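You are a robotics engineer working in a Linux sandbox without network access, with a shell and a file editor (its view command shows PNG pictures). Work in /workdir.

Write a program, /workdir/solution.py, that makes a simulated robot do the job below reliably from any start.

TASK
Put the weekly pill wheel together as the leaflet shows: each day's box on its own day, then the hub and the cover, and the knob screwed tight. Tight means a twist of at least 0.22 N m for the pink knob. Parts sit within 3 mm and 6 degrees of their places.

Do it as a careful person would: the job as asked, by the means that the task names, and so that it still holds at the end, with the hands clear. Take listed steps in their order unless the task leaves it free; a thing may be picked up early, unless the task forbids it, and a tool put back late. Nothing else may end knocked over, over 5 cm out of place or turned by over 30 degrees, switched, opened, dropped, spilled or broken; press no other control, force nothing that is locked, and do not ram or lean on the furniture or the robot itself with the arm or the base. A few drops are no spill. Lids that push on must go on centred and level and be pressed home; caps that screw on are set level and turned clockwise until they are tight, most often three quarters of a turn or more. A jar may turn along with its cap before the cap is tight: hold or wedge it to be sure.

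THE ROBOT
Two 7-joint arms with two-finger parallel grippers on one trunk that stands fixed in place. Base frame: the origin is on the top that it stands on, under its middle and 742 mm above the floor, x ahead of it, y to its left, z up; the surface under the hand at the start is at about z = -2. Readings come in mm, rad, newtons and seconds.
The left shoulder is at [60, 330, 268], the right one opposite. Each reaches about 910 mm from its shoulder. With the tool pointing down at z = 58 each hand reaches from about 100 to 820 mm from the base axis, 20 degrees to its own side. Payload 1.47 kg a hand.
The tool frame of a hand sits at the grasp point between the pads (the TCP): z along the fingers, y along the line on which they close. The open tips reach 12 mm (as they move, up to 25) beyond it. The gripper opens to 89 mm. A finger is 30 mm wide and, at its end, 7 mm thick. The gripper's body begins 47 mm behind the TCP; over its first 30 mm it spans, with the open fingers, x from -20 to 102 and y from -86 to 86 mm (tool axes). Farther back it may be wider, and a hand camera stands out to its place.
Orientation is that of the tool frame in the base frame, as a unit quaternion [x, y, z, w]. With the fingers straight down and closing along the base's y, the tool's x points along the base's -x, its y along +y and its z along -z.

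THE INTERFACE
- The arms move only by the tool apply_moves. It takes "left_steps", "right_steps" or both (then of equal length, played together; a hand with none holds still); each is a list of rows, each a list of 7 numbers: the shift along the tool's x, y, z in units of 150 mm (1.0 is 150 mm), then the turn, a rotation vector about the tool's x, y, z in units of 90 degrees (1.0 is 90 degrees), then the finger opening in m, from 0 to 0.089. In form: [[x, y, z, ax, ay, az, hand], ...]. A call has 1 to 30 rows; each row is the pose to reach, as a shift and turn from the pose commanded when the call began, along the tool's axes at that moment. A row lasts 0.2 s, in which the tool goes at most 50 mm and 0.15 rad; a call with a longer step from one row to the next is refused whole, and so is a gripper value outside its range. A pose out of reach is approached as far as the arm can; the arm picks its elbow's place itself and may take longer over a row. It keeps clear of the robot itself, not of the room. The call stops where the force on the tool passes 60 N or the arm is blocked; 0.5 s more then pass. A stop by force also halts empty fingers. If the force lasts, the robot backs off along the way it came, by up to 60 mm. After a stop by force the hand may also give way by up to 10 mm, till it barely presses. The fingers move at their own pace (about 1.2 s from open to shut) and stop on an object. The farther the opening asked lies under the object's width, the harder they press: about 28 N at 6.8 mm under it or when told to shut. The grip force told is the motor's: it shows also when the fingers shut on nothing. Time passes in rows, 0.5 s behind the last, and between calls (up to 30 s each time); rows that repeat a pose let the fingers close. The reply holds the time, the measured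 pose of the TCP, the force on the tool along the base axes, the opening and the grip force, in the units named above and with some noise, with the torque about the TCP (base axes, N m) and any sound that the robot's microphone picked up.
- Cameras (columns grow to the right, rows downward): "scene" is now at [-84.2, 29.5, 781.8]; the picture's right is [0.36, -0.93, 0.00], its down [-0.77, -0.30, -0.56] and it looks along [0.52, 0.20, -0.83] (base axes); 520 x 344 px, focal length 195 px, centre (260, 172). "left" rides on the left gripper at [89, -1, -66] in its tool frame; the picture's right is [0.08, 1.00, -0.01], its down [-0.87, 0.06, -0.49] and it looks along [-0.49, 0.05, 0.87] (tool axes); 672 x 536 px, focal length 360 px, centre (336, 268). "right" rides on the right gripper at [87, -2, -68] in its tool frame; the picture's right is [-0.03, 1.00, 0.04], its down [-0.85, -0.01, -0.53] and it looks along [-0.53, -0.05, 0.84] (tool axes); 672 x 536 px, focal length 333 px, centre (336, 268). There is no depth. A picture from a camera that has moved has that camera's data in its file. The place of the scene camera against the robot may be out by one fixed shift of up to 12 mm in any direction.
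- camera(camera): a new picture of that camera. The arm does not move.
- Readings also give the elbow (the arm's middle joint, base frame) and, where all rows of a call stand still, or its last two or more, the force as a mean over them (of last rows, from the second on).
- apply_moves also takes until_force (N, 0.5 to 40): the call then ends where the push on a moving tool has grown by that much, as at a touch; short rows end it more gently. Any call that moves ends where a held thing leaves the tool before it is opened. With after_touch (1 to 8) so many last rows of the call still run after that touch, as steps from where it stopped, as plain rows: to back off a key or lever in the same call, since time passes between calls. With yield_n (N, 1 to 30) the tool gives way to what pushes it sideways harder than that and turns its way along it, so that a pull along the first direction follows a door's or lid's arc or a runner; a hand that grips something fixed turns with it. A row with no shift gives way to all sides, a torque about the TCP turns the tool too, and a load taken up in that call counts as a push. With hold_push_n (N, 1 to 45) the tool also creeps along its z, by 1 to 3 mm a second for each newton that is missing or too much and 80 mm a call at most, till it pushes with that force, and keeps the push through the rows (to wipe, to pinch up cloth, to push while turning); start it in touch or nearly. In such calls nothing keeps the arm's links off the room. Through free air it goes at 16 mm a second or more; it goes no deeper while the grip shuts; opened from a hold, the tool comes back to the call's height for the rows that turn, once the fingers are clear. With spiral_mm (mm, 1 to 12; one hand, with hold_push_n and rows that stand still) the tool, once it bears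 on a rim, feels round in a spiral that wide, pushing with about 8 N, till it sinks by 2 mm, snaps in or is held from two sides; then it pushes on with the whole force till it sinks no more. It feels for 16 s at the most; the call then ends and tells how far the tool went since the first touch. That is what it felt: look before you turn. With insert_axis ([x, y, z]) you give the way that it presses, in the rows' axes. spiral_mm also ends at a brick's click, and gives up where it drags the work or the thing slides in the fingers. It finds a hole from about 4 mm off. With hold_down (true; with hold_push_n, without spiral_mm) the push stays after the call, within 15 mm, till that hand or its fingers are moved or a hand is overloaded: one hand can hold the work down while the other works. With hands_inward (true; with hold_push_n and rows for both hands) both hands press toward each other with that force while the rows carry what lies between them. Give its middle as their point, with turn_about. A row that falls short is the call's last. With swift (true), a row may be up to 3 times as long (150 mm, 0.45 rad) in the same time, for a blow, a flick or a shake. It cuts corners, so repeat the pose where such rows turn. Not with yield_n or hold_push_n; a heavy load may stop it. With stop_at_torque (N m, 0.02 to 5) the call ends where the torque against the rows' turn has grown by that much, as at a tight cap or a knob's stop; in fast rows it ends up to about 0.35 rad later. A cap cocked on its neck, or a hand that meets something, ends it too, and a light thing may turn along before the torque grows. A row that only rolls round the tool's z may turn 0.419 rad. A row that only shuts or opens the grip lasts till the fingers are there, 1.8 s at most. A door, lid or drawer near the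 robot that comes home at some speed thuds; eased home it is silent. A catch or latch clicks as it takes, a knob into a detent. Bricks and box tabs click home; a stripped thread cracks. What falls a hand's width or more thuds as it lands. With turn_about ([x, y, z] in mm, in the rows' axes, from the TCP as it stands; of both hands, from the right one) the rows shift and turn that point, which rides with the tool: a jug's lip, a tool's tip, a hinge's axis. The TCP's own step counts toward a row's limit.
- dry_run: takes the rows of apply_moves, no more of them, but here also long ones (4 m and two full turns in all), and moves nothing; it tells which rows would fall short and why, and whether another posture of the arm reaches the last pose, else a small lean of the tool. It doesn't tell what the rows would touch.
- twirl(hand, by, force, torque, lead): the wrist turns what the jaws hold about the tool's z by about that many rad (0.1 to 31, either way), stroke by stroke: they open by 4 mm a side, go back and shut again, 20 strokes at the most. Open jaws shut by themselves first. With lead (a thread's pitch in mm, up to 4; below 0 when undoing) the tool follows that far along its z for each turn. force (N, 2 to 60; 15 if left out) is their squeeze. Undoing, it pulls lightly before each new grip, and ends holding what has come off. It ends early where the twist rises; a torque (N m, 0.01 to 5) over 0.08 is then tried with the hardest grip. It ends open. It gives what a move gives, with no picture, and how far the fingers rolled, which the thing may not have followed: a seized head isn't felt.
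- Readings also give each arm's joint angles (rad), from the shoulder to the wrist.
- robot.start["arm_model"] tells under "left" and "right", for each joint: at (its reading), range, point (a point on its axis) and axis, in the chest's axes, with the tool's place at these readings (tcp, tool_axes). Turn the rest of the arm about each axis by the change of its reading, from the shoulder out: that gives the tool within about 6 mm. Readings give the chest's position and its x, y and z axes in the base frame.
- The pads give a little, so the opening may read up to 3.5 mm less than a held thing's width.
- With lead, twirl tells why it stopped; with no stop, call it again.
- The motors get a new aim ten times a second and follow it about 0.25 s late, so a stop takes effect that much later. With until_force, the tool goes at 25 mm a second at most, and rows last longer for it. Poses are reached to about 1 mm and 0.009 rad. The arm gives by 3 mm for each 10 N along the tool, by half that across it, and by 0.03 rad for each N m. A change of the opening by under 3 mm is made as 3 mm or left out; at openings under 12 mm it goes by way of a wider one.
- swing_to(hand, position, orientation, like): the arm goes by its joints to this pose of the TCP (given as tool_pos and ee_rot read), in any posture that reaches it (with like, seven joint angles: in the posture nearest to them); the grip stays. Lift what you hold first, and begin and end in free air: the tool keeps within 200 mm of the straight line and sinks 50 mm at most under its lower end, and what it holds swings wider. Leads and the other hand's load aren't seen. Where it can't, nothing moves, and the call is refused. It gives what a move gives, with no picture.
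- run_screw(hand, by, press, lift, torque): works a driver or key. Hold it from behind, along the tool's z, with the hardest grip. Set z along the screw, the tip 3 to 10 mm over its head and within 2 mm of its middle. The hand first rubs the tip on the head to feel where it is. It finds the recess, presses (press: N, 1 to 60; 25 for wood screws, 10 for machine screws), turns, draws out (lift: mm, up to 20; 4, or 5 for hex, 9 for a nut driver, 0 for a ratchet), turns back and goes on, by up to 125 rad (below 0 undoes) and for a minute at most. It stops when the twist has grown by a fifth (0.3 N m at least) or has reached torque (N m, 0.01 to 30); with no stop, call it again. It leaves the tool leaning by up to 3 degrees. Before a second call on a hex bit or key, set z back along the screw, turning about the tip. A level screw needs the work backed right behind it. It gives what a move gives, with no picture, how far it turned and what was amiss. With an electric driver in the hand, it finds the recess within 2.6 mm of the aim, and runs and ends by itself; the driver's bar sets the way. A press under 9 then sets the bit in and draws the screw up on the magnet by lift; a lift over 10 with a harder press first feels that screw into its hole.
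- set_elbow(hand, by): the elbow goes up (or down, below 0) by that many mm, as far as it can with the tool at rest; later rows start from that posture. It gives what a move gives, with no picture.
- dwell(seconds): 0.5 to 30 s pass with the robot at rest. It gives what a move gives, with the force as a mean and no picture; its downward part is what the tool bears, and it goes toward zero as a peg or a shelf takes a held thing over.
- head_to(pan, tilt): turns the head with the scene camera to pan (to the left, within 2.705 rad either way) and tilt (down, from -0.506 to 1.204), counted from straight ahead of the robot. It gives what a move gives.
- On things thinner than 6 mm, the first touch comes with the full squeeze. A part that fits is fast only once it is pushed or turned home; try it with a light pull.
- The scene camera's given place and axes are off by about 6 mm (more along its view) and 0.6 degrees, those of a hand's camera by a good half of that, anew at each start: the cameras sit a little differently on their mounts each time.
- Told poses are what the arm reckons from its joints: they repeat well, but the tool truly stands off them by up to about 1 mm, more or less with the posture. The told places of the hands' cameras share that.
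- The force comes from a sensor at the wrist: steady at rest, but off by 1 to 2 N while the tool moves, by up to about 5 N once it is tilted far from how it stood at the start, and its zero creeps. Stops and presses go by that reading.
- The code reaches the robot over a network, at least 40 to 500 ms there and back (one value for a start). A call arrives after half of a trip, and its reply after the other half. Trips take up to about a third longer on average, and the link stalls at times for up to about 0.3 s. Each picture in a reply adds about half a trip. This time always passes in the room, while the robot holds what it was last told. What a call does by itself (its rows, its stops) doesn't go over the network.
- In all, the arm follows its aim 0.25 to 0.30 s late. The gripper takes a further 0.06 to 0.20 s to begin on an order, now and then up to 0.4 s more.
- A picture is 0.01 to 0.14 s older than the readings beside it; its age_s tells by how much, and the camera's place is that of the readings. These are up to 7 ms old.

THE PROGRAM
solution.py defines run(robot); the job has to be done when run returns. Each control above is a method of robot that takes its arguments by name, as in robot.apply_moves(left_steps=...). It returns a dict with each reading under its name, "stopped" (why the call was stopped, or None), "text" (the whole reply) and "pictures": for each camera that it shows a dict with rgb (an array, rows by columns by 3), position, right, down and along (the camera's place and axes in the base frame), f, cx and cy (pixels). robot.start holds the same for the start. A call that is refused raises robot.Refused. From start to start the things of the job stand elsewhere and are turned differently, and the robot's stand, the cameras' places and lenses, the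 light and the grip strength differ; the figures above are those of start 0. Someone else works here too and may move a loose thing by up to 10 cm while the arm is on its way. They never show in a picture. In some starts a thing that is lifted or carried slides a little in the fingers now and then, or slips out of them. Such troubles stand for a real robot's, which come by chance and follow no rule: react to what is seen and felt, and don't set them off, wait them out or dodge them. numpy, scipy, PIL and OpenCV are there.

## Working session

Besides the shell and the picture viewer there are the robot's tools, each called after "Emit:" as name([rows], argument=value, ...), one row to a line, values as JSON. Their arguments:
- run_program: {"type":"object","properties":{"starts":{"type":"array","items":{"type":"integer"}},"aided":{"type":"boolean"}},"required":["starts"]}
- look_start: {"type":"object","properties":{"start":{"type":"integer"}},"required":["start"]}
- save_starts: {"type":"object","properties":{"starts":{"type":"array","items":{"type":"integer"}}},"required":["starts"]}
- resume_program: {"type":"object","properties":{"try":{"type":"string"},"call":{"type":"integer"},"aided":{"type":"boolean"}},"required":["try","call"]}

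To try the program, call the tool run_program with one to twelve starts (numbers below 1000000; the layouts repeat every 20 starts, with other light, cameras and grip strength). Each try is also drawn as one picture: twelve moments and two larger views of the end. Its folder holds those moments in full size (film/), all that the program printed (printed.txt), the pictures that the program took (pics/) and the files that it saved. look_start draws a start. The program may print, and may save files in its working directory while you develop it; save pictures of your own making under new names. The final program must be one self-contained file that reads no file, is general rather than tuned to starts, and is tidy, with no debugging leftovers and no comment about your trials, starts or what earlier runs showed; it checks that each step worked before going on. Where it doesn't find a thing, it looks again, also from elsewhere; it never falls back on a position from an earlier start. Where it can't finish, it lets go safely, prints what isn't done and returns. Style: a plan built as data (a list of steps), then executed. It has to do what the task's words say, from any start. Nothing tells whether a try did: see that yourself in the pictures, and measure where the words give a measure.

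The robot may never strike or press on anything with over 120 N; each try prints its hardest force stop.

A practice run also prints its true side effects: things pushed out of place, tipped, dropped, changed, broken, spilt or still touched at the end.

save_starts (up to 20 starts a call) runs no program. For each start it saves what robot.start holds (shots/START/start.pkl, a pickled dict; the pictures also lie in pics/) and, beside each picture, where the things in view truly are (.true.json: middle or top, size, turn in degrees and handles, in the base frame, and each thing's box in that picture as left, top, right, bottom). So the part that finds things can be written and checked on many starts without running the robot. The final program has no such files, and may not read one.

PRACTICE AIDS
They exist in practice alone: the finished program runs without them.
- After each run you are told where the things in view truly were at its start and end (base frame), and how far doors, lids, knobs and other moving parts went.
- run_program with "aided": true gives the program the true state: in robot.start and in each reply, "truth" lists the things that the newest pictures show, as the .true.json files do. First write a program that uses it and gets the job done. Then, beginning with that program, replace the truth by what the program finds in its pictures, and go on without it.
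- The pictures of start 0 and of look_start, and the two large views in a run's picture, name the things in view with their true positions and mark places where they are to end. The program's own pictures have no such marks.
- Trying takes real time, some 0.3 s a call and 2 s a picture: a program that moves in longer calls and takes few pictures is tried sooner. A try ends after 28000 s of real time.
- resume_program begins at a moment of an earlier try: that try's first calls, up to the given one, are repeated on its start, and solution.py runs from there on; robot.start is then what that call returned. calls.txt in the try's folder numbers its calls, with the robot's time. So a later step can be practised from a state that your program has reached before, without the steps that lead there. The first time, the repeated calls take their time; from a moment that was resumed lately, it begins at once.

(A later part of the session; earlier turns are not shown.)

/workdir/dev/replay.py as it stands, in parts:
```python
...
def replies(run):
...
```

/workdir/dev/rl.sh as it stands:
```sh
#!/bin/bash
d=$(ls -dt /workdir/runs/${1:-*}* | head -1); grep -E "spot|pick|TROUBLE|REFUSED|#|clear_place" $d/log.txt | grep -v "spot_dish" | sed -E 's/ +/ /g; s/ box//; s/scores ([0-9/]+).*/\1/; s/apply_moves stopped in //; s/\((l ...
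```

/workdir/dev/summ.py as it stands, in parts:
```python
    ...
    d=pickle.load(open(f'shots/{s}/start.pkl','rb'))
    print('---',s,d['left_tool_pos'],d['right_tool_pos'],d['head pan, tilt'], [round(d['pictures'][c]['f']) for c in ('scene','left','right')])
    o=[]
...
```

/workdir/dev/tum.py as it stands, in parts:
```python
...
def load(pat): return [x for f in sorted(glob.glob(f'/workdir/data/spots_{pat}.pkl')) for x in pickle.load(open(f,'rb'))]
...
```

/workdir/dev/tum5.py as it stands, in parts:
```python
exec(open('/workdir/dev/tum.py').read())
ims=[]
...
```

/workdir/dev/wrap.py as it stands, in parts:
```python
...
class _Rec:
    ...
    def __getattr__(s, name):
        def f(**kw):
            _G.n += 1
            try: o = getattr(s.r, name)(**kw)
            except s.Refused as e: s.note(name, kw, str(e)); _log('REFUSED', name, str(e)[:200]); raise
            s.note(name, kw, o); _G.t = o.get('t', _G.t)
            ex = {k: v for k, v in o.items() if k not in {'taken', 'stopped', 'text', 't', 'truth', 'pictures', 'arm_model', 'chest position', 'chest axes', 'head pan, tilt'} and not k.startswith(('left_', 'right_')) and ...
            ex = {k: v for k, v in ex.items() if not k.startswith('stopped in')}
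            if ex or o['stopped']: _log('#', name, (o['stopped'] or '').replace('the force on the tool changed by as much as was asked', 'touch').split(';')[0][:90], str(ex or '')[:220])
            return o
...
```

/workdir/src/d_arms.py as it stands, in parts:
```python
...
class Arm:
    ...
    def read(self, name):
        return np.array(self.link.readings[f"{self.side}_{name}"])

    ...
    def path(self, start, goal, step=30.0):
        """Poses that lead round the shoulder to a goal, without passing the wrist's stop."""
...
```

Emit:
resume_program(try="050_start205", call=175, aided=true)

```text
start 205: the program ran to its end; ended at 1071 s after 300 calls; force stops 0; side effects: none; picture: runs/053_start205/film.png
truly, at the start (base frame, mm): pill wheel dish middle [312.0, 27.0, 27.0], turned -111.0 degrees; red day box middle [341.0, 293.0, 15.0], turned 171.0 degrees; orange day box middle [247.0, 309.0, 15.0], turned -88.0 degrees; yellow day box middle [343.0, 203.0, 15.0], turned 174.0 degrees; green day box middle [268.0, 212.0, 15.0], turned 116.0 degrees; teal day box middle [403.0, 188.0, 15.0], turned 120.0 degrees; blue day box middle [429.0, 287.0, 15.0], turned -15.0 degrees; purple day box middle [330.0, 395.0, 15.0], turned 180.0 degrees; gray hub middle [339.0, -352.0, 15.0], turned 117.0 degrees; clear cover middle [384.0, -259.0, 12.0], turned 89.0 degrees; pink knob middle [452.0, -356.0, 11.0], turned 179.0 degrees; cover tray middle [388.0, -275.0, 2.0], turned -88.0 degrees; day box tray middle [339.0, 295.0, 3.0], turned -89.0 degrees; pill wheel leaflet middle [612.0, 110.0, 130.0], turned -81.0 degrees
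truly, at the end (base frame, mm): pill wheel dish middle [313.0, 25.0, 27.0], turned -112.0 degrees; red day box middle [325.0, 224.0, 15.0], turned -61.0 degrees; orange day box middle [359.0, 120.0, 15.0], turned -127.0 degrees; yellow day box middle [294.0, 320.0, 15.0], turned -29.0 degrees; green day box middle [291.0, 72.0, 22.0], turned -149.0 degrees; teal day box middle [174.0, -48.0, 11.0], turned 180.0 degrees; blue day box middle [179.0, 106.0, 11.0], turned -179.0 degrees; purple day box middle [281.0, 471.0, 17.0], turned -154.0 degrees; gray hub middle [342.0, -215.0, 24.0], turned 129.0 degrees; clear cover middle [384.0, -259.0, 12.0], turned 89.0 degrees; pink knob middle [448.0, -363.0, 11.0], turned -18.0 degrees; cover tray middle [388.0, -275.0, 2.0], turned -88.0 degrees; day box tray middle [339.0, 295.0, 3.0], turned -89.0 degrees; blue pajama top middle [276.0, 566.0, 23.0], its own corners (two of the hem, then the upper outer ends) [[298.0, 580.0, 9.0], [274.0, 585.0, -2.0], [202.0, 645.0, -2.0], [320.0, 473.0, -2.0]], the middle of its top edge [227.0, 541.0, -1.0], 22% lying open; pill wheel leaflet middle [612.0, 110.0, 130.0], turned -81.0 degrees
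blue box 32 -> 0 troubles 0
yellow box 90 -> 0 troubles 0
red box 90 -> 0 troubles 0
purple box 90 -> FAILED troubles 2
teal box 180 -> 0 troubles 2
knob 180 -> 180 troubles 0
the pill wheel is put together
```

Emit:
resume_program(try="050_start208", call=195, aided=true)

```text
start 208: the program ran to its end; ended at 784 s after 161 calls; force stops 0; side effects: none; picture: runs/054_start208/film.png
truly, at the start (base frame, mm): pill wheel dish middle [307.0, 131.0, 19.0], turned 82.0 degrees; red day box middle [440.0, 312.0, 7.0], turned 101.0 degrees; orange day box middle [271.0, 385.0, 7.0], turned 79.0 degrees; yellow day box middle [349.0, 299.0, 7.0], turned 94.0 degrees; green day box middle [443.0, 387.0, 7.0], turned -104.0 degrees; teal day box middle [360.0, 447.0, 7.0], turned 121.0 degrees; blue day box middle [351.0, 391.0, 7.0], turned -40.0 degrees; purple day box middle [285.0, 270.0, 7.0], turned -105.0 degrees; gray hub middle [330.0, -240.0, 8.0], turned 69.0 degrees; clear cover middle [396.0, -97.0, 5.0], turned 89.0 degrees; pink knob middle [436.0, -246.0, 5.0], turned 143.0 degrees; pill wheel leaflet middle [616.0, 120.0, 123.0], turned -84.0 degrees; day box tray middle [352.0, 379.0, -4.0], turned -84.0 degrees; cover tray middle [384.0, -145.0, -4.0], turned -91.0 degrees; blue pajama top middle [291.0, 659.0, 20.0], its own corners (two of the hem, then the upper outer ends) [[315.0, 671.0, 2.0], [292.0, 678.0, -8.0], [223.0, 741.0, -9.0], [328.0, 563.0, 6.0]], the middle of its top edge [242.0, 636.0, -8.0], 22% lying open
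truly, at the end (base frame, mm): pill wheel dish middle [307.0, 130.0, 19.0], turned 83.0 degrees; red day box middle [348.0, 155.0, 15.0], turned 111.0 degrees; orange day box middle [294.0, 249.0, 10.0], turned 71.0 degrees; yellow day box middle [290.0, 84.0, 8.0], turned -20.0 degrees; green day box middle [261.0, 115.0, 8.0], turned -72.0 degrees; teal day box middle [352.0, 391.0, 7.0], turned -91.0 degrees; blue day box middle [395.0, 247.0, 13.0], turned 132.0 degrees; purple day box middle [276.0, 290.0, 7.0], turned -93.0 degrees; gray hub middle [370.0, -208.0, 8.0], turned 134.0 degrees; clear cover middle [397.0, -102.0, 5.0], turned 88.0 degrees; pink knob middle [396.0, -249.0, 5.0], turned -87.0 degrees; cover tray middle [385.0, -150.0, -4.0], turned -91.0 degrees; day box tray middle [352.0, 379.0, -4.0], turned -84.0 degrees; blue pajama top middle [292.0, 659.0, 19.0], its own corners (two of the hem, then the upper outer ends) [[315.0, 671.0, 2.0], [292.0, 678.0, -8.0], [223.0, 741.0, -9.0], [328.0, 563.0, 6.0]], the middle of its top edge [242.0, 636.0, -8.0], 21% lying open; pill wheel leaflet middle [616.0, 120.0, 123.0], turned -84.0 degrees
teal box 90 -> 0 troubles 0
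hub 90 -> 180 troubles 0
knob 159 -> 0 troubles 0
the pill wheel is put together
```

Emit:
resume_program(try="050_start209", call=169, aided=true)

```text
start 209: the program ran to its end; ended at 937 s after 254 calls; force stops 0; side effects: none; picture: runs/055_start209/film.png
truly, at the start (base frame, mm): pill wheel dish middle [382.0, 19.0, 25.0], turned 95.0 degrees; red day box middle [331.0, 352.0, 13.0], turned 139.0 degrees; orange day box middle [397.0, 213.0, 13.0], turned 67.0 degrees; yellow day box middle [401.0, 276.0, 13.0], turned 117.0 degrees; green day box middle [337.0, 275.0, 13.0], turned -175.0 degrees; teal day box middle [259.0, 214.0, 13.0], turned -176.0 degrees; blue day box middle [239.0, 303.0, 13.0], turned -86.0 degrees; purple day box middle [331.0, 204.0, 13.0], turned -109.0 degrees; gray hub middle [367.0, -333.0, 13.0], turned 40.0 degrees; clear cover middle [385.0, -205.0, 10.0], turned -54.0 degrees; pink knob middle [432.0, -313.0, 10.0], turned -100.0 degrees; cover tray middle [386.0, -227.0, 1.0], turned -84.0 degrees; pill wheel leaflet middle [586.0, 139.0, 128.0], turned -88.0 degrees; day box tray middle [328.0, 291.0, 1.0], turned -88.0 degrees
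truly, at the end (base frame, mm): pill wheel dish middle [382.0, 19.0, 25.0], turned 95.0 degrees; red day box middle [354.0, 296.0, 19.0], turned -30.0 degrees; orange day box middle [376.0, 221.0, 13.0], turned -61.0 degrees; yellow day box middle [470.0, 268.0, 15.0], turned 29.0 degrees; green day box middle [276.0, 46.0, 14.0], turned -2.0 degrees; teal day box middle [260.0, 214.0, 13.0], turned -176.0 degrees; blue day box middle [369.0, 371.0, 13.0], turned 90.0 degrees; purple day box middle [326.0, 213.0, 13.0], turned -119.0 degrees; gray hub middle [517.0, -231.0, 9.0], turned -45.0 degrees; clear cover middle [389.0, -204.0, 10.0], turned -54.0 degrees; pink knob middle [517.0, -171.0, 5.0], turned -168.0 degrees; cover tray middle [385.0, -226.0, 1.0], turned -84.0 degrees; day box tray middle [328.0, 291.0, 1.0], turned -88.0 degrees; blue pajama top middle [276.0, 570.0, 24.0], its own corners (two of the hem, then the upper outer ends) [[300.0, 581.0, 7.0], [277.0, 588.0, -4.0], [209.0, 652.0, -4.0], [312.0, 473.0, 11.0]], the middle of its top edge [227.0, 547.0, -4.0], 22% lying open; pill wheel leaflet middle [589.0, 139.0, 128.0], turned -89.0 degrees
red box 90 -> FAILED troubles 2
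blue box 90 -> 0 troubles 0
yellow box 159 -> FAILED troubles 2
green box 18 -> 18 troubles 0
knob 90 -> 0 troubles 0
hub 90 -> 180 troubles 0
the pill wheel is put together
```

Emit:
resume_program(try="050_start210", call=183, aided=true)

```text
start 210: the program ran to its end; ended at 1196 s after 335 calls; force stops 0; side effects: none; picture: runs/056_start210/film.png
truly, at the start (base frame, mm): pill wheel dish middle [268.0, 52.0, 28.0], turned 27.0 degrees; red day box middle [290.0, 244.0, 15.0], turned -69.0 degrees; orange day box middle [374.0, 230.0, 15.0], turned 62.0 degrees; yellow day box middle [287.0, 336.0, 15.0], turned -71.0 degrees; green day box middle [358.0, 330.0, 15.0], turned -76.0 degrees; teal day box middle [300.0, 409.0, 15.0], turned 171.0 degrees; blue day box middle [218.0, 331.0, 15.0], turned -34.0 degrees; purple day box middle [218.0, 226.0, 15.0], turned 36.0 degrees; gray hub middle [301.0, -291.0, 16.0], turned 2.0 degrees; clear cover middle [344.0, -165.0, 13.0], turned 52.0 degrees; pink knob middle [418.0, -302.0, 12.0], turned -31.0 degrees; pill wheel leaflet middle [567.0, 75.0, 131.0], turned -89.0 degrees; day box tray middle [287.0, 318.0, 3.0], turned -87.0 degrees; cover tray middle [350.0, -205.0, 4.0], turned -82.0 degrees; blue pajama top middle [238.0, 570.0, 28.0], its own corners (two of the hem, then the upper outer ends) [[261.0, 582.0, 10.0], [238.0, 588.0, 0.0], [167.0, 649.0, -1.0], [277.0, 474.0, 14.0]], the middle of its top edge [189.0, 545.0, 0.0], 22% lying open
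truly, at the end (base frame, mm): pill wheel dish middle [267.0, 52.0, 28.0], turned 28.0 degrees; red day box middle [168.0, -147.0, 18.0], turned 77.0 degrees; orange day box middle [467.0, 477.0, 12.0], turned 4.0 degrees; yellow day box middle [349.0, 141.0, 12.0], turned 55.0 degrees; green day box middle [225.0, 81.0, 17.0], turned -126.0 degrees; teal day box middle [343.0, 400.0, 15.0], turned -146.0 degrees; blue day box middle [340.0, 229.0, 15.0], turned -61.0 degrees; purple day box middle [247.0, 216.0, 15.0], turned -13.0 degrees; gray hub middle [433.0, -293.0, 16.0], turned 106.0 degrees; clear cover middle [344.0, -165.0, 13.0], turned 52.0 degrees; pink knob middle [394.0, -178.0, 21.0], turned -40.0 degrees; cover tray middle [350.0, -205.0, 4.0], turned -82.0 degrees; day box tray middle [285.0, 316.0, 3.0], turned -86.0 degrees; blue pajama top middle [238.0, 570.0, 28.0], its own corners (two of the hem, then the upper outer ends) [[262.0, 582.0, 10.0], [238.0, 588.0, 0.0], [167.0, 649.0, -1.0], [277.0, 474.0, 14.0]], the middle of its top edge [189.0, 545.0, 0.0], 22% lying open; pill wheel leaflet middle [567.0, 75.0, 131.0], turned -89.0 degrees
blue box 161 -> 0 troubles 0
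red box 168 -> FAILED troubles 2
orange box 180 -> 0 troubles 0
teal box 180 -> 0 troubles 0
hub 90 -> 180 troubles 0
the pill wheel is put together
```

```bash
cd /workdir && for r in 053 055 056; do echo == $r; dev/rl.sh $r 1 400 | grep -vE "touch *$" | awk -v r=$r '(r=="053" && /purple|teal|knob|TROUBLE|#/) || (r=="055" && /red|yellow|TROUBLE|#/) || (r=="056" && /red|TROUBLE|#/)' | sed -E 's/err \[[^]]*\]//; s/the //g; s/ +/ /g' | cut -c1-90; done
```

```text
== 053
 9 ANY knob tilt 1.7/180 yaw -18.0 74/100
 18 ANY purple tilt 92.1/90 89.6 68/97
 18 ANY teal tilt 175.2/180 -179.3 91/99
 133 spot purple tilt 90.2/90 90.4 72/98
 137 pick purple lean 0.52 w 46 to 0.22 False roll -1.67 gap -0.11 room 35.01
 139 # row 10 : arm was blocked {'left wrist leant on something, up to 26 N': '', 'stops s
 139 TROUBLE set_down purple could not be carried to its place
 139 TROUBLE move_aside purple could not be carried to its place
 139 TROUBLE purple could not be carried to its place
 140 # apply_moves {'stops so far': 1}
 141 # apply_moves {'stops so far': 1}
 142 # apply_moves {'stops so far': 1}
 143 # row 6 : touch {'stops so far': 1}
 144 # apply_moves {'stops so far': 1}
 145 # apply_moves {'stops so far': 1}
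 146 # apply_moves {'stops so far': 1}
 147 # swing_to {'stops so far': 1}
 148 # apply_moves {'stops so far': 1}
 150 # swing_to {'stops so far': 1}
 152 # swing_to {'stops so far': 1}
 154 # swing_to {'stops so far': 1}
 156 # swing_to {'stops so far': 1}
 157 ANY purple tilt 92.6/90 90.5 69/95
 158 # swing_to {'stops so far': 1}
 160 # swing_to {'stops so far': 1}
 161 # apply_moves {'stops so far': 1}
 162 spot purple tilt 90.2/90 90.8 73/97
 163 # apply_moves {'stops so far': 1}
 164 # apply_moves {'stops so far': 1}
 165 # apply_moves {'stops so far': 1}
 166 # apply_moves {'stops so far': 1}
 166 pick purple lean 0.51 w 46 to 0.22 False roll -1.69 gap 0.19 room 36.95
 167 # apply_moves {'stops so far': 1}
 168 # row 10 : arm was blocked {'left wrist leant on something, up to 63 N': '', 'stops s
 168 TROUBLE set_down purple could not be carried to its place
 168 TROUBLE move_aside purple could not be carried to its place
 168 TROUBLE purple could not be carried to its place
 169 # apply_moves {'left wrist leant on something, up to 20 N': '', 'stops so far': 2}
 170 # apply_moves {'left wrist leant on something, up to 8 N': '', 'stops so far': 2}
 171 # apply_moves {'stops so far': 2}
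 172 # row 7 : touch {'stops so far': 2}
 173 # apply_moves {'stops so far': 2}
 174 # apply_moves {'stops so far': 2}
 175 # apply_moves {'stops so far': 2}
 176 # swing_to {'stops so far': 2}
 177 # apply_moves {'stops so far': 2}
 179 # swing_to {'stops so far': 2}
 181 # swing_to {'stops so far': 2}
 183 # swing_to {'stops so far': 2}
 185 # swing_to {'stops so far': 2}
 186 ANY purple tilt 92.0/90 90.1 75/98
 187 # swing_to {'stops so far': 2}
 189 # swing_to {'stops so far': 2}
 190 # apply_moves {'stops so far': 2}
 191 spot purple tilt 90.4/90 90.9 73/97
 192 # apply_moves {'stops so far': 2}
 193 # apply_moves {'stops so far': 2}
 194 # apply_moves {'stops so far': 2}
 195 # apply_moves {'stops so far': 2}
 195 pick purple lean 0.52 w 46 to 0.22 False roll -1.71 gap 0.19 room 37.56
 196 # apply_moves {'stops so far': 2}
 197 # row 11 : arm was blocked {'left wrist leant on something, up to 65 N': '', 'stops s
 197 TROUBLE set_down purple could not be carried to its place
 197 TROUBLE move_aside purple could not be carried to its place
 197 TROUBLE purple could not be carried to its place
 198 # apply_moves {'left wrist leant on something, up to 7 N': '', 'stops so far': 3}
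 199 # apply_moves {'stops so far': 3}
 200 # apply_moves {'stops so far': 3}
 201 # row 7 : touch {'stops so far': 3}
 202 # apply_moves {'stops so far': 3}
 203 # apply_moves {'stops so far': 3}
 204 # apply_moves {'stops so far': 3}
 205 # swing_to {'stops so far': 3}
 206 # apply_moves {'stops so far': 3}
 208 # swing_to {'stops so far': 3}
 210 # swing_to {'stops so far': 3}
 211 # apply_moves {'stops so far': 3}
 212 spot teal tilt 178.8/180 179.6 87/100
 213 # apply_moves {'stops so far': 3}
 214 # apply_moves {'stops so far': 3}
 215 # row 15 : touch {'stops so far': 3}
 215 TROUBLE pick fingers met something on way to teal
 215 TROUBLE fingers met something on way to teal
 216 # apply_moves {'stops so far': 3}
 217 # swing_to {'stops so far': 3}
 218 # apply_moves {'stops so far': 3}
 220 # swing_to {'stops so far': 3}
 222 # swing_to {'stops so far': 3}
 223 # apply_moves {'stops so far': 3}
 224 spot teal tilt 179.7/180 -179.5 81/99
 225 # apply_moves {'stops so far': 3}
 226 # apply_moves {'stops so far': 3}
 227 # row 17 : touch {'stops so far': 3}
 227 TROUBLE pick fingers met something on way to teal
 227 TROUBLE fingers met something on way to teal
 228 # apply_moves {'stops so far': 3}
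 229 # swing_to {'stops so far': 3}
 230 # apply_moves {'stops so far': 3}
 232 # swing_to {'stops so far': 3}
 234 # swing_to {'stops so far': 3}
 235 # apply_moves {'stops so far': 3}
 236 spot teal tilt 179.2/180 -179.4 73/95
 237 # apply_moves {'stops so far': 3}
 238 # apply_moves {'stops so far': 3}
 239 # row 18 : touch {'stops so far': 3}
 240 # apply_moves {'stops so far': 3}
 240 pick teal lean 0.49 w 46 to 1.54 False roll 2.06 gap -0.11 room 46.73
 241 # apply_moves {'stops so far': 3}
 242 # apply_moves {'stops so far': 3}
 243 # apply_moves {'stops so far': 3}
 244 # apply_moves {'stops so far': 3}
 245 # row 12 : touch {'stops so far': 3}
 246 # apply_moves {'stops so far': 3}
 247 # apply_moves {'stops so far': 3}
 248 # apply_moves {'stops so far': 3}
 249 # swing_to {'stops so far': 3}
 250 # apply_moves {'stops so far': 3}
 252 # swing_to {'stops so far': 3}
 254 # swing_to {'stops so far': 3}
 256 # swing_to {'stops so far': 3}
 257 ANY teal tilt 88.5/90 89.3 73/96
 258 # swing_to {'stops so far': 3}
 260 # swing_to {'stops so far': 3}
 261 # apply_moves {'stops so far': 3}
 262 spot teal tilt 90.1/90 90.1 88/90
 263 # apply_moves {'stops so far': 3}
 264 # apply_moves {'stops so far': 3}
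 265 # apply_moves {'stops so far': 3}
 266 # apply_moves {'stops so far': 3}
 266 pick teal lean 0.50 w 46 to 0.22 False roll -1.93 gap -0.11 room -0.80
 267 # apply_moves {'stops so far': 3}
 268 # apply_moves {'stops so far': 3}
 269 # apply_moves {'stops so far': 3}
 270 # row 12 : touch {'stops so far': 3}
 271 # apply_moves {'stops so far': 3}
 272 # apply_moves {'stops so far': 3}
 273 # apply_moves {'stops so far': 3}
 274 # swing_to {'stops so far': 3}
 275 # apply_moves {'stops so far': 3}
 276 # apply_moves {'stops so far': 3}
 277 spot teal tilt 0.0/0 0.5 94/100
 278 # apply_moves {'stops so far': 3}
 279 # apply_moves {'stops so far': 3}
 280 # apply_moves {'stops so far': 3}
 281 # apply_moves {'stops so far': 3}
 281 pick teal lean 0.01 w 46 to 0.00 True roll 1.26 gap -0.11 room 59.24
 282 # apply_moves {'stops so far': 3}
 283 # apply_moves {'stops so far': 3}
 284 # row 7 : touch {'stops so far': 3}
 285 # apply_moves {'stops so far': 3}
 286 # apply_moves {'stops so far': 3}
 287 # apply_moves {'stops so far': 3}
 288 # swing_to {'stops so far': 3}
 289 # swing_to {'stops so far': 3}
 290 # apply_moves {'stops so far': 3}
 291 spot knob tilt 0.0/180 yaw -18.0 71/100
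 292 # apply_moves {'stops so far': 3}
 293 # apply_moves {'stops so far': 3}
 294 # apply_moves {'stops so far': 3}
 295 # apply_moves {'stops so far': 3}
 295 pick knob lean 0.00 w 32 to 0.00 True roll 0.23 gap -0.14 room 77.83
 296 # apply_moves {'stops so far': 3}
 297 # apply_moves {'stops so far': 3}
 298 # row 6 : touch {'stops so far': 3}
 299 # apply_moves {'stops so far': 3}
 300 # apply_moves {'stops so far': 3}
== 055
 18 ANY yellow tilt 159.8/159 176.7 84/98
 18 ANY red tilt 91.2/90 90.5 80/100
 23 spot red tilt 90.5/90 89.9 76/93
 27 pick red lean 0.51 w 46 to 0.22 False roll 1.15 gap -0.02 room 26.72
 30 # row 4 : arm was blocked (forearm on something outside) {'left forearm leant on somet
 30 TROUBLE set_down red could not be carried to its place
 30 TROUBLE move_aside red could not be carried to its place
 30 TROUBLE red could not be carried to its place
 31 # apply_moves {'hardest press of base, trunk or arm so far': '31 N', 'stops so far': 1
 32 # apply_moves {'hardest press of base, trunk or arm so far': '31 N', 'stops so far': 1
 33 # apply_moves {'hardest press of base, trunk or arm so far': '31 N', 'stops so far': 1
 34 # row 6 : touch {'hardest press of base, trunk or arm so far': '31 N', 'stops so far':
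 35 # apply_moves {'hardest press of base, trunk or arm so far': '31 N', 'stops so far': 1
 36 # apply_moves {'hardest press of base, trunk or arm so far': '31 N', 'stops so far': 1
 37 # apply_moves {'hardest press of base, trunk or arm so far': '31 N', 'stops so far': 1
 38 # swing_to {'hardest press of base, trunk or arm so far': '31 N', 'stops so far': 1}
 39 # apply_moves {'hardest press of base, trunk or arm so far': '31 N', 'stops so far': 1
 41 # swing_to {'hardest press of base, trunk or arm so far': '31 N', 'stops so far': 1}
 43 # swing_to {'hardest press of base, trunk or arm so far': '31 N', 'stops so far': 1}
 45 # swing_to {'hardest press of base, trunk or arm so far': '31 N', 'stops so far': 1}
 47 # swing_to {'hardest press of base, trunk or arm so far': '31 N', 'stops so far': 1}
 48 ANY red tilt 90.7/90 90.7 83/92
 49 # swing_to {'hardest press of base, trunk or arm so far': '31 N', 'stops so far': 1}
 51 # swing_to {'hardest press of base, trunk or arm so far': '31 N', 'stops so far': 1}
 52 # apply_moves {'hardest press of base, trunk or arm so far': '31 N', 'stops so far': 1
 53 spot red tilt 90.4/90 89.6 78/93
 54 # apply_moves {'hardest press of base, trunk or arm so far': '31 N', 'stops so far': 1
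 55 # apply_moves {'hardest press of base, trunk or arm so far': '31 N', 'stops so far': 1
 56 # apply_moves {'hardest press of base, trunk or arm so far': '31 N', 'stops so far': 1
 57 # apply_moves {'hardest press of base, trunk or arm so far': '31 N', 'stops so far': 1
 57 pick red lean 0.51 w 46 to 0.22 False roll 1.14 gap -0.02 room 28.89
 58 # apply_moves {'hardest press of base, trunk or arm so far': '31 N', 'stops so far': 1
 59 # apply_moves {'hardest press of base, trunk or arm so far': '31 N', 'stops so far': 1
 60 # row 4 : arm was blocked (forearm on something outside) {'left forearm leant on somet
 60 TROUBLE set_down red could not be carried to its place
 60 TROUBLE move_aside red could not be carried to its place
 60 TROUBLE red could not be carried to its place
 61 # apply_moves {'hardest press of base, trunk or arm so far': '46 N', 'stops so far': 2
 62 # apply_moves {'hardest press of base, trunk or arm so far': '46 N', 'stops so far': 2
 63 # apply_moves {'hardest press of base, trunk or arm so far': '46 N', 'stops so far': 2
 64 # row 7 : touch {'hardest press of base, trunk or arm so far': '46 N', 'stops so far':
 65 # apply_moves {'hardest press of base, trunk or arm so far': '46 N', 'stops so far': 2
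 66 # apply_moves {'hardest press of base, trunk or arm so far': '46 N', 'stops so far': 2
 67 # apply_moves {'hardest press of base, trunk or arm so far': '46 N', 'stops so far': 2
 68 # swing_to {'hardest press of base, trunk or arm so far': '46 N', 'stops so far': 2}
 69 # apply_moves {'hardest press of base, trunk or arm so far': '46 N', 'stops so far': 2
 71 # swing_to {'hardest press of base, trunk or arm so far': '46 N', 'stops so far': 2}
 73 # swing_to {'hardest press of base, trunk or arm so far': '46 N', 'stops so far': 2}
 75 # swing_to {'hardest press of base, trunk or arm so far': '46 N', 'stops so far': 2}
 77 # swing_to {'hardest press of base, trunk or arm so far': '46 N', 'stops so far': 2}
 78 ANY red tilt 88.9/90 90.2 81/100
 79 # swing_to {'hardest press of base, trunk or arm so far': '46 N', 'stops so far': 2}
 81 # swing_to {'hardest press of base, trunk or arm so far': '46 N', 'stops so far': 2}
 82 # apply_moves {'hardest press of base, trunk or arm so far': '46 N', 'stops so far': 2
 83 spot red tilt 90.4/90 89.9 76/93
 84 # apply_moves {'hardest press of base, trunk or arm so far': '46 N', 'stops so far': 2
 85 # apply_moves {'hardest press of base, trunk or arm so far': '46 N', 'stops so far': 2
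 86 # apply_moves {'hardest press of base, trunk or arm so far': '46 N', 'stops so far': 2
 87 # apply_moves {'hardest press of base, trunk or arm so far': '46 N', 'stops so far': 2
 87 pick red lean 0.51 w 46 to 0.22 False roll 1.14 gap -0.02 room 29.09
 88 # apply_moves {'hardest press of base, trunk or arm so far': '46 N', 'stops so far': 2
 89 # apply_moves {'hardest press of base, trunk or arm so far': '46 N', 'stops so far': 2
 90 # row 4 : arm was blocked (forearm on something outside) {'left forearm leant on somet
 90 TROUBLE set_down red could not be carried to its place
 90 TROUBLE move_aside red could not be carried to its place
 90 TROUBLE red could not be carried to its place
 91 # apply_moves {'hardest press of base, trunk or arm so far': '46 N', 'stops so far': 3
 92 # apply_moves {'hardest press of base, trunk or arm so far': '46 N', 'stops so far': 3
 93 # apply_moves {'hardest press of base, trunk or arm so far': '46 N', 'stops so far': 3
 94 # row 6 : touch {'hardest press of base, trunk or arm so far': '46 N', 'stops so far':
 95 # apply_moves {'hardest press of base, trunk or arm so far': '46 N', 'stops so far': 3
 96 # apply_moves {'hardest press of base, trunk or arm so far': '46 N', 'stops so far': 3
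 97 # apply_moves {'hardest press of base, trunk or arm so far': '46 N', 'stops so far': 3
 98 # swing_to {'hardest press of base, trunk or arm so far': '46 N', 'stops so far': 3}
 99 # apply_moves {'hardest press of base, trunk or arm so far': '46 N', 'stops so far': 3
 101 # swing_to {'hardest press of base, trunk or arm so far': '46 N', 'stops so far': 3}
 103 # swing_to {'hardest press of base, trunk or arm so far': '46 N', 'stops so far': 3}
 104 # apply_moves {'hardest press of base, trunk or arm so far': '46 N', 'stops so far': 
 106 # apply_moves {'hardest press of base, trunk or arm so far': '46 N', 'stops so far': 
 107 # apply_moves {'hardest press of base, trunk or arm so far': '46 N', 'stops so far': 
 108 # row 18 : touch {'hardest press of base, trunk or arm so far': '46 N', 'stops so far
 109 # apply_moves {'hardest press of base, trunk or arm so far': '46 N', 'stops so far': 
 110 # apply_moves {'hardest press of base, trunk or arm so far': '46 N', 'stops so far': 
 111 # apply_moves {'hardest press of base, trunk or arm so far': '46 N', 'stops so far': 
 112 # apply_moves {'hardest press of base, trunk or arm so far': '46 N', 'stops so far': 
 113 # apply_moves {'hardest press of base, trunk or arm so far': '46 N', 'stops so far': 
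 114 # row 7 : touch {'hardest press of base, trunk or arm so far': '46 N', 'stops so far'
 115 # apply_moves {'hardest press of base, trunk or arm so far': '46 N', 'stops so far': 
 116 # apply_moves {'hardest press of base, trunk or arm so far': '46 N', 'stops so far': 
 117 # apply_moves {'hardest press of base, trunk or arm so far': '46 N', 'stops so far': 
 118 # swing_to {'hardest press of base, trunk or arm so far': '46 N', 'stops so far': 3}
 119 # apply_moves {'hardest press of base, trunk or arm so far': '46 N', 'stops so far': 
 120 # apply_moves {'hardest press of base, trunk or arm so far': '46 N', 'stops so far': 
 122 # apply_moves {'hardest press of base, trunk or arm so far': '46 N', 'stops so far': 
< truncated lines 263-366 >
... of base, trunk or arm so far': '46 N', 'stops so far': 
 233 # apply_moves {'hardest press of base, trunk or arm so far': '46 N', 'stops so far': 
 234 # apply_moves {'hardest press of base, trunk or arm so far': '46 N', 'stops so far': 
 235 # apply_moves {'hardest press of base, trunk or arm so far': '46 N', 'stops so far': 
 236 # apply_moves {'hardest press of base, trunk or arm so far': '46 N', 'stops so far': 
 237 # apply_moves {'hardest press of base, trunk or arm so far': '46 N', 'stops so far': 
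 238 # row 10 : touch {'hardest press of base, trunk or arm so far': '46 N', 'stops so far
 239 # apply_moves {'hardest press of base, trunk or arm so far': '46 N', 'stops so far': 
 240 # apply_moves {'hardest press of base, trunk or arm so far': '46 N', 'stops so far': 
 241 # apply_moves {'hardest press of base, trunk or arm so far': '46 N', 'stops so far': 
 242 # swing_to {'hardest press of base, trunk or arm so far': '46 N', 'stops so far': 3}
 243 # apply_moves {'hardest press of base, trunk or arm so far': '46 N', 'stops so far': 
 244 # apply_moves {'hardest press of base, trunk or arm so far': '46 N', 'stops so far': 
 246 # apply_moves {'hardest press of base, trunk or arm so far': '46 N', 'stops so far': 
 247 # apply_moves {'hardest press of base, trunk or arm so far': '46 N', 'stops so far': 
 248 # apply_moves {'hardest press of base, trunk or arm so far': '46 N', 'stops so far': 
 249 # apply_moves {'hardest press of base, trunk or arm so far': '46 N', 'stops so far': 
 250 # apply_moves {'hardest press of base, trunk or arm so far': '46 N', 'stops so far': 
 251 # apply_moves {'hardest press of base, trunk or arm so far': '46 N', 'stops so far': 
 252 # row 8 : touch {'hardest press of base, trunk or arm so far': '46 N', 'stops so far'
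 253 # apply_moves {'hardest press of base, trunk or arm so far': '46 N', 'stops so far': 
 254 # apply_moves {'hardest press of base, trunk or arm so far': '46 N', 'stops so far': 
== 056
 18 ANY red tilt 166.4/167 -178.8 75/100
 62 spot red tilt 167.2/168 179.6 81/98
 66 pick red lean 0.51 w 46 to 1.32 False roll -0.34 gap -0.29 room 27.00
 83 ANY red tilt 89.2/90 -89.3 72/91
 88 spot red tilt 89.9/90 -89.8 83/95
 92 pick red lean 0.51 w 46 to 0.22 False roll -1.97 gap -0.29 room 8.77
 95 # apply_moves {'left hand out of reach, approached as far as arm can': "row 13 (row 13
 95 TROUBLE set_down red could not be carried to its place
 95 TROUBLE move_aside red could not be carried to its place
 95 TROUBLE red could not be carried to its place
 114 ANY red tilt 88.9/90 -89.7 70/98
 119 spot red tilt 89.9/90 -89.3 82/95
 123 pick red lean 0.51 w 46 to 0.22 False roll -1.95 gap -0.29 room 5.09
 126 # apply_moves {'left hand out of reach, approached as far as arm can': "row 12 (row 1
 126 TROUBLE set_down red could not be carried to its place
 126 TROUBLE move_aside red could not be carried to its place
 126 TROUBLE red could not be carried to its place
 145 ANY red tilt 89.4/90 -89.4 82/93
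 150 spot red tilt 89.9/90 -89.2 83/94
 154 pick red lean 0.51 w 46 to 0.22 False roll -1.95 gap -0.29 room 4.94
 157 # apply_moves {'left hand out of reach, approached as far as arm can': 'row 13 (row 1
 157 TROUBLE set_down red could not be carried to its place
 157 TROUBLE move_aside red could not be carried to its place
 157 TROUBLE red could not be carried to its place
 181 # apply_moves {'left forearm leant on something, up to 15 N': ''}
 182 # row 9 : arm was blocked (forearm on something outside) {'left forearm leant on some
 183 # apply_moves {'left forearm leant on something, up to 12 N': '', 'hardest press of b
 184 # apply_moves {'left forearm leant on something, up to 6 N': '', 'hardest press of ba
 185 # apply_moves {'hardest press of base, trunk or arm so far': '70 N', 'stops so far': 
 186 # swing_to {'hardest press of base, trunk or arm so far': '70 N', 'stops so far': 1}
 187 # swing_to {'hardest press of base, trunk or arm so far': '70 N', 'stops so far': 1}
 188 # apply_moves {'hardest press of base, trunk or arm so far': '70 N', 'stops so far': 
 190 # swing_to {'hardest press of base, trunk or arm so far': '70 N', 'stops so far': 1}
 192 # swing_to {'hardest press of base, trunk or arm so far': '70 N', 'stops so far': 1}
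 194 # swing_to {'hardest press of base, trunk or arm so far': '70 N', 'stops so far': 1}
 196 # swing_to {'hardest press of base, trunk or arm so far': '70 N', 'stops so far': 1}
 198 # swing_to {'hardest press of base, trunk or arm so far': '70 N', 'stops so far': 1}
 199 # apply_moves {'hardest press of base, trunk or arm so far': '70 N', 'stops so far': 
 201 # apply_moves {'hardest press of base, trunk or arm so far': '70 N', 'stops so far': 
 202 # apply_moves {'hardest press of base, trunk or arm so far': '70 N', 'stops so far': 
 203 # apply_moves {'hardest press of base, trunk or arm so far': '70 N', 'stops so far': 
 204 # apply_moves {'hardest press of base, trunk or arm so far': '70 N', 'stops so far': 
 205 # apply_moves {'hardest press of base, trunk or arm so far': '70 N', 'stops so far': 
 206 # apply_moves {'hardest press of base, trunk or arm so far': '70 N', 'stops so far': 
 207 # apply_moves {'hardest press of base, trunk or arm so far': '70 N', 'stops so far': 
 208 # apply_moves {'hardest press of base, trunk or arm so far': '70 N', 'stops so far': 
 209 # apply_moves {'hardest press of base, trunk or arm so far': '70 N', 'stops so far': 
 210 # row 10 : touch {'hardest press of base, trunk or arm so far': '70 N', 'stops so far
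 211 # apply_moves {'hardest press of base, trunk or arm so far': '70 N', 'stops so far': 
 212 # apply_moves {'hardest press of base, trunk or arm so far': '70 N', 'stops so far': 
 213 # apply_moves {'hardest press of base, trunk or arm so far': '70 N', 'stops so far': 
 214 # swing_to {'hardest press of base, trunk or arm so far': '70 N', 'stops so far': 1}
 215 # swing_to {'hardest press of base, trunk or arm so far': '70 N', 'stops so far': 1}
 216 # apply_moves {'hardest press of base, trunk or arm so far': '70 N', 'stops so far': 
 218 # swing_to {'hardest press of base, trunk or arm so far': '70 N', 'stops so far': 1}
 220 # swing_to {'hardest press of base, trunk or arm so far': '70 N', 'stops so far': 1}
 222 # swing_to {'hardest press of base, trunk or arm so far': '70 N', 'stops so far': 1}
 224 # swing_to {'hardest press of base, trunk or arm so far': '70 N', 'stops so far': 1}
 225 # swing_to {'hardest press of base, trunk or arm so far': '70 N', 'stops so far': 1}
 226 # apply_moves {'hardest press of base, trunk or arm so far': '70 N', 'stops so far': 
 228 # apply_moves {'hardest press of base, trunk or arm so far': '70 N', 'stops so far': 
 229 # apply_moves {'hardest press of base, trunk or arm so far': '70 N', 'stops so far': 
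 230 # apply_moves {'hardest press of base, trunk or arm so far': '70 N', 'stops so far': 
 231 # apply_moves {'hardest press of base, trunk or arm so far': '70 N', 'stops so far': 
 232 # apply_moves {'hardest press of base, trunk or arm so far': '70 N', 'stops so far': 
 233 # apply_moves {'hardest press of base, trunk or arm so far': '70 N', 'stops so far': 
 234 # row 7 : touch {'hardest press of base, trunk or arm so far': '70 N', 'stops so far'
 235 # apply_moves {'hardest press of base, trunk or arm so far': '70 N', 'stops so far': 
 236 # apply_moves {'hardest press of base, trunk or arm so far': '70 N', 'stops so far': 
 237 # apply_moves {'hardest press of base, trunk or arm so far': '70 N', 'stops so far': 
 238 # swing_to {'hardest press of base, trunk or arm so far': '70 N', 'stops so far': 1}
 239 # swing_to {'hardest press of base, trunk or arm so far': '70 N', 'stops so far': 1}
 240 # apply_moves {'hardest press of base, trunk or arm so far': '70 N', 'stops so far': 
 242 # swing_to {'hardest press of base, trunk or arm so far': '70 N', 'stops so far': 1}
 243 # apply_moves {'hardest press of base, trunk or arm so far': '70 N', 'stops so far': 
 245 # apply_moves {'hardest press of base, trunk or arm so far': '70 N', 'stops so far': 
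 246 # apply_moves {'hardest press of base, trunk or arm so far': '70 N', 'stops so far': 
 247 # apply_moves {'hardest press of base, trunk or arm so far': '70 N', 'stops so far': 
 248 # apply_moves {'hardest press of base, trunk or arm so far': '70 N', 'stops so far': 
 249 # apply_moves {'hardest press of base, trunk or arm so far': '70 N', 'stops so far': 
 250 # apply_moves {'hardest press of base, trunk or arm so far': '70 N', 'stops so far': 
 251 # apply_moves {'hardest press of base, trunk or arm so far': '70 N', 'stops so far': 
 252 # apply_moves {'hardest press of base, trunk or arm so far': '70 N', 'stops so far': 
 253 # row 9 : touch {'hardest press of base, trunk or arm so far': '70 N', 'stops so far'
 254 # apply_moves {'hardest press of base, trunk or arm so far': '70 N', 'stops so far': 
 255 # apply_moves {'hardest press of base, trunk or arm so far': '70 N', 'stops so far': 
 256 # apply_moves {'hardest press of base, trunk or arm so far': '70 N', 'stops so far': 
 257 # swing_to {'hardest press of base, trunk or arm so far': '70 N', 'stops so far': 1}
 258 # swing_to {'hardest press of base, trunk or arm so far': '70 N', 'stops so far': 1}
 259 # apply_moves {'hardest press of base, trunk or arm so far': '70 N', 'stops so far': 
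 261 # swing_to {'hardest press of base, trunk or arm so far': '70 N', 'stops so far': 1}
 263 # swing_to {'hardest press of base, trunk or arm so far': '70 N', 'stops so far': 1}
 265 # swing_to {'hardest press of base, trunk or arm so far': '70 N', 'stops so far': 1}
 267 # swing_to {'hardest press of base, trunk or arm so far': '70 N', 'stops so far': 1}
 269 # swing_to {'hardest press of base, trunk or arm so far': '70 N', 'stops so far': 1}
 270 # apply_moves {'hardest press of base, trunk or arm so far': '70 N', 'stops so far': 
 272 # apply_moves {'hardest press of base, trunk or arm so far': '70 N', 'stops so far': 
 273 # apply_moves {'hardest press of base, trunk or arm so far': '70 N', 'stops so far': 
 274 # apply_moves {'hardest press of base, trunk or arm so far': '70 N', 'stops so far': 
 275 # apply_moves {'hardest press of base, trunk or arm so far': '70 N', 'stops so far': 
 276 # apply_moves {'hardest press of base, trunk or arm so far': '70 N', 'stops so far': 
 277 # apply_moves {'hardest press of base, trunk or arm so far': '70 N', 'stops so far': 
 278 # apply_moves {'hardest press of base, trunk or arm so far': '70 N', 'stops so far': 
 279 # apply_moves {'hardest press of base, trunk or arm so far': '70 N', 'stops so far': 
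 280 # row 6 : touch {'hardest press of base, trunk or arm so far': '70 N', 'stops so far'
 281 # apply_moves {'hardest press of base, trunk or arm so far': '70 N', 'stops so far': 
 282 # apply_moves {'hardest press of base, trunk or arm so far': '70 N', 'stops so far': 
 283 # apply_moves {'hardest press of base, trunk or arm so far': '70 N', 'stops so far': 
 284 # swing_to {'hardest press of base, trunk or arm so far': '70 N', 'stops so far': 1}
 285 # apply_moves {'hardest press of base, trunk or arm so far': '70 N', 'stops so far': 
 287 # swing_to {'hardest press of base, trunk or arm so far': '70 N', 'stops so far': 1}
 289 # swing_to {'hardest press of base, trunk or arm so far': '70 N', 'stops so far': 1}
 291 # swing_to {'hardest press of base, trunk or arm so far': '70 N', 'stops so far': 1}
 293 # swing_to {'hardest press of base, trunk or arm so far': '70 N', 'stops so far': 1}
 294 # apply_moves {'hardest press of base, trunk or arm so far': '70 N', 'stops so far': 
 296 # apply_moves {'hardest press of base, trunk or arm so far': '70 N', 'stops so far': 
 297 # apply_moves {'hardest press of base, trunk or arm so far': '70 N', 'stops so far': 
 298 # apply_moves {'hardest press of base, trunk or arm so far': '70 N', 'stops so far': 
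 299 # apply_moves {'hardest press of base, trunk or arm so far': '70 N', 'stops so far': 
 300 # apply_moves {'hardest press of base, trunk or arm so far': '70 N', 'stops so far': 
 301 # apply_moves {'hardest press of base, trunk or arm so far': '70 N', 'stops so far': 
 302 # row 7 : touch {'hardest press of base, trunk or arm so far': '70 N', 'stops so far'
 303 # apply_moves {'hardest press of base, trunk or arm so far': '70 N', 'stops so far': 
 304 # apply_moves {'hardest press of base, trunk or arm so far': '70 N', 'stops so far': 
 305 # apply_moves {'hardest press of base, trunk or arm so far': '70 N', 'stops so far': 
 306 # swing_to {'hardest press of base, trunk or arm so far': '70 N', 'stops so far': 1}
 307 # swing_to {'hardest press of base, trunk or arm so far': '70 N', 'stops so far': 1}
 309 # swing_to {'hardest press of base, trunk or arm so far': '70 N', 'stops so far': 1}
 310 # apply_moves {'hardest press of base, trunk or arm so far': '70 N', 'stops so far': 
 312 # apply_moves {'hardest press of base, trunk or arm so far': '70 N', 'stops so far': 
 313 # apply_moves {'hardest press of base, trunk or arm so far': '70 N', 'stops so far': 
 314 # apply_moves {'hardest press of base, trunk or arm so far': '70 N', 'stops so far': 
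 315 # apply_moves {'hardest press of base, trunk or arm so far': '70 N', 'stops so far': 
 316 # apply_moves {'hardest press of base, trunk or arm so far': '70 N', 'stops so far': 
 317 # apply_moves {'hardest press of base, trunk or arm so far': '70 N', 'stops so far': 
 318 # apply_moves {'hardest press of base, trunk or arm so far': '70 N', 'stops so far': 
 319 # row 9 : touch {'hardest press of base, trunk or arm so far': '70 N', 'stops so far'
 320 # apply_moves {'hardest press of base, trunk or arm so far': '70 N', 'stops so far': 
 321 # apply_moves {'hardest press of base, trunk or arm so far': '70 N', 'stops so far': 
 322 # apply_moves {'hardest press of base, trunk or arm so far': '70 N', 'stops so far': 
 323 # swing_to {'hardest press of base, trunk or arm so far': '70 N', 'stops so far': 1}
 324 # apply_moves {'hardest press of base, trunk or arm so far': '70 N', 'stops so far': 
 325 # apply_moves {'hardest press of base, trunk or arm so far': '70 N', 'stops so far': 
 327 # apply_moves {'hardest press of base, trunk or arm so far': '70 N', 'stops so far': 
 328 # apply_moves {'hardest press of base, trunk or arm so far': '70 N', 'stops so far': 
 329 # apply_moves {'hardest press of base, trunk or arm so far': '70 N', 'stops so far': 
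 330 # apply_moves {'hardest press of base, trunk or arm so far': '70 N', 'stops so far': 
 331 # apply_moves {'hardest press of base, trunk or arm so far': '70 N', 'stops so far': 
 332 # apply_moves {'hardest press of base, trunk or arm so far': '70 N', 'stops so far': 
 333 # row 8 : touch {'hardest press of base, trunk or arm so far': '70 N', 'stops so far'
 334 # apply_moves {'hardest press of base, trunk or arm so far': '70 N', 'stops so far': 
 335 # apply_moves {'hardest press of base, trunk or arm so far': '70 N', 'stops so far': 
```

```bash
cd /workdir && sed -i "s/if not k.startswith('stopped in')}/if not k.startswith('stopped in') and 'so far' not in k}/" dev/wrap.py && sed -i 's/| grep -v "spot_dish"/| grep -vE "spot_dish|# [a-z_]+ +\\{.(stops|hardest)"/' dev/rl.sh && python - <<'E'
import sys;sys.path.insert(0,'dev')
exec(open('dev/tum.py').read())
for run,cs in (('53',(137,139)),('55',(27,30)),('56',(92,95,180,182)),('52',(117,142))):
    R=replies(run)
    for c in cs:
        o=R[c][2];M=Rotation.from_quat(o['left_ee_rot']).as_matrix();p=np.array(o['left_tool_pos'])
        print(run,c,p.round(),'z',M[:,2],'wrist',(p-275*M[:,2]).round(),'elbow',np.round(o['left_elbow']),np.array(o['left_joint angles']))
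print([v[:230] for k,v in replies('56')[95][2].items() if 'reach' in k])
m=pickle.load(open('shots/0/start.pkl','rb'))['arm_model']['left']
for j in m['joints'] if 'joints' in m else m: print(j)
print({k:v for k,v in m.items() if k!='joints'})
E
dev/rl.sh 055 1 400 | grep -E "yellow" | sed -E 's/err \[[^]]*\]//' | head -8 | cut -c1-90
```

```text
53 137 [287. 474.  36.] z [-0.49  0.   -0.87] wrist [422. 474. 275.] elbow [134. 368. 554.] [-0.56  0.11  0.14  2.55 -0.26  0.98 -1.32]
53 139 [394. 495.  97.] z [ 0.28 -0.67 -0.69] wrist [317. 679. 286.] elbow [133. 405. 547.] [-0.74  0.18 -0.11  2.34  0.8   1.19 -2.45]
55 27 [343. 305.  37.] z [ 0.27 -0.41 -0.87] wrist [269. 418. 277.] elbow [ 44. 403. 556.] [ 0.79 -0.33 -0.88  3.    1.07  0.22 -0.07]
55 30 [362. 388.  92.] z [ 0.01 -0.88 -0.47] wrist [359. 631. 221.] elbow [ 24. 552. 464.] [ 1.19 -0.78 -1.92  2.41  0.14  1.14 -2.16]
56 92 [ 167. -140.   35.] z [ 0.14 -0.46 -0.87] wrist [128. -13. 276.] elbow [ 50. 175. 522.] [ 1.84  0.4  -0.65  2.51 -0.83 -0.31 -1.16]
56 95 [163. -86.  95.] z [ 0.73  0.36 -0.58] wrist [ -38. -186.  253.] elbow [ -6. 158. 502.] [ 2.04  0.5  -0.37  2.   -0.62  1.33  2.09]
56 180 [448. 402. 106.] z [ 0.44 -0.77 -0.46] wrist [326. 613. 231.] elbow [  9. 549. 463.] [ 1.11 -0.81 -1.8   2.54  0.49  0.67 -2.15]
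56 182 [446. 402.  42.] z [ 0.45 -0.76 -0.47] wrist [323. 612. 170.] elbow [ 33. 580. 428.] [ 1.27 -0.92 -2.01  2.5   0.44  0.56 -2.26]
52 117 [210. -69.  36.] z [-0.77 -0.45 -0.45] wrist [422.  54. 161.] elbow [214. 207. 491.] [ 0.65  0.55  0.11  2.18  1.07  1.21 -2.7 ]
52 142 [ 195. -177.   22.] z [-0.77 -0.44 -0.45] wrist [407. -55. 147.] elbow [231. 167. 449.] [ 0.7   0.74  0.27  1.91  1.09  1.09 -2.54]
["row 13 (row 13: the arm would meet the robot's body; short by 2.0 mm and 0.14 rad)"]
at
range
point
axis
slides
tcp
tool_axes
{'at': [1.18735, -0.68923, -0.77283, 2.21849, -0.46251, 1.468, -2.54766], 'range': [[-3.05433, 3.05433], [-2.02458, 2.05949], [-3.05433, 3.05433], [-0.05236, 3.15905], [-3.05433, 3.05433], [-1.65806, 3.10669], [-3.05433, 3.05433]], 'point': [[60.0, 330.0, 0.0], [60.0, 330.0, 0.0], [-9.7, 502.8, 226.2], [35.1, 489.6, 250.1], [342.8, 323.8, 283.9], [342.8, 323.8, 283.9], [405.9, 281.3, 187.0]], 'axis': [[0.0, 0.0, -1.0], [0.9274, 0.3741, 0.0], [0.2379, -0.5897, -0.7717], [0.4624, 0.7675, -0.444], [-0.8248, 0.5561, 0.1025], [0.559, 0.8291, -0.0002], [0.0, 0.0003, 1.0]], 'slides': [False, False, False, False, False, False, False], 'tcp': [405.9, 281.3, 37.2], 'tool_axes': [[-1.0, -0.0007, 0.0], [-0.0007, 1.0, -0.0003], [0.0, -0.0003, -1.0]]}
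 18 ANY yellow  tilt 159.8/159  176.7 84/98
 137 spot yellow  tilt 158.7/159  177.3 78/78
 140 TROUBLE pick the fingers met something on the way to the yellow
 140 TROUBLE the fingers met something on the way to the yellow
 150 spot yellow  tilt 158.2/159  177.7 75/73
 153 TROUBLE pick the fingers met something on the way to the yellow
 153 TROUBLE the fingers met something on the way to the yellow
 163 spot yellow  tilt 159.2/159  176.2 77/94
```

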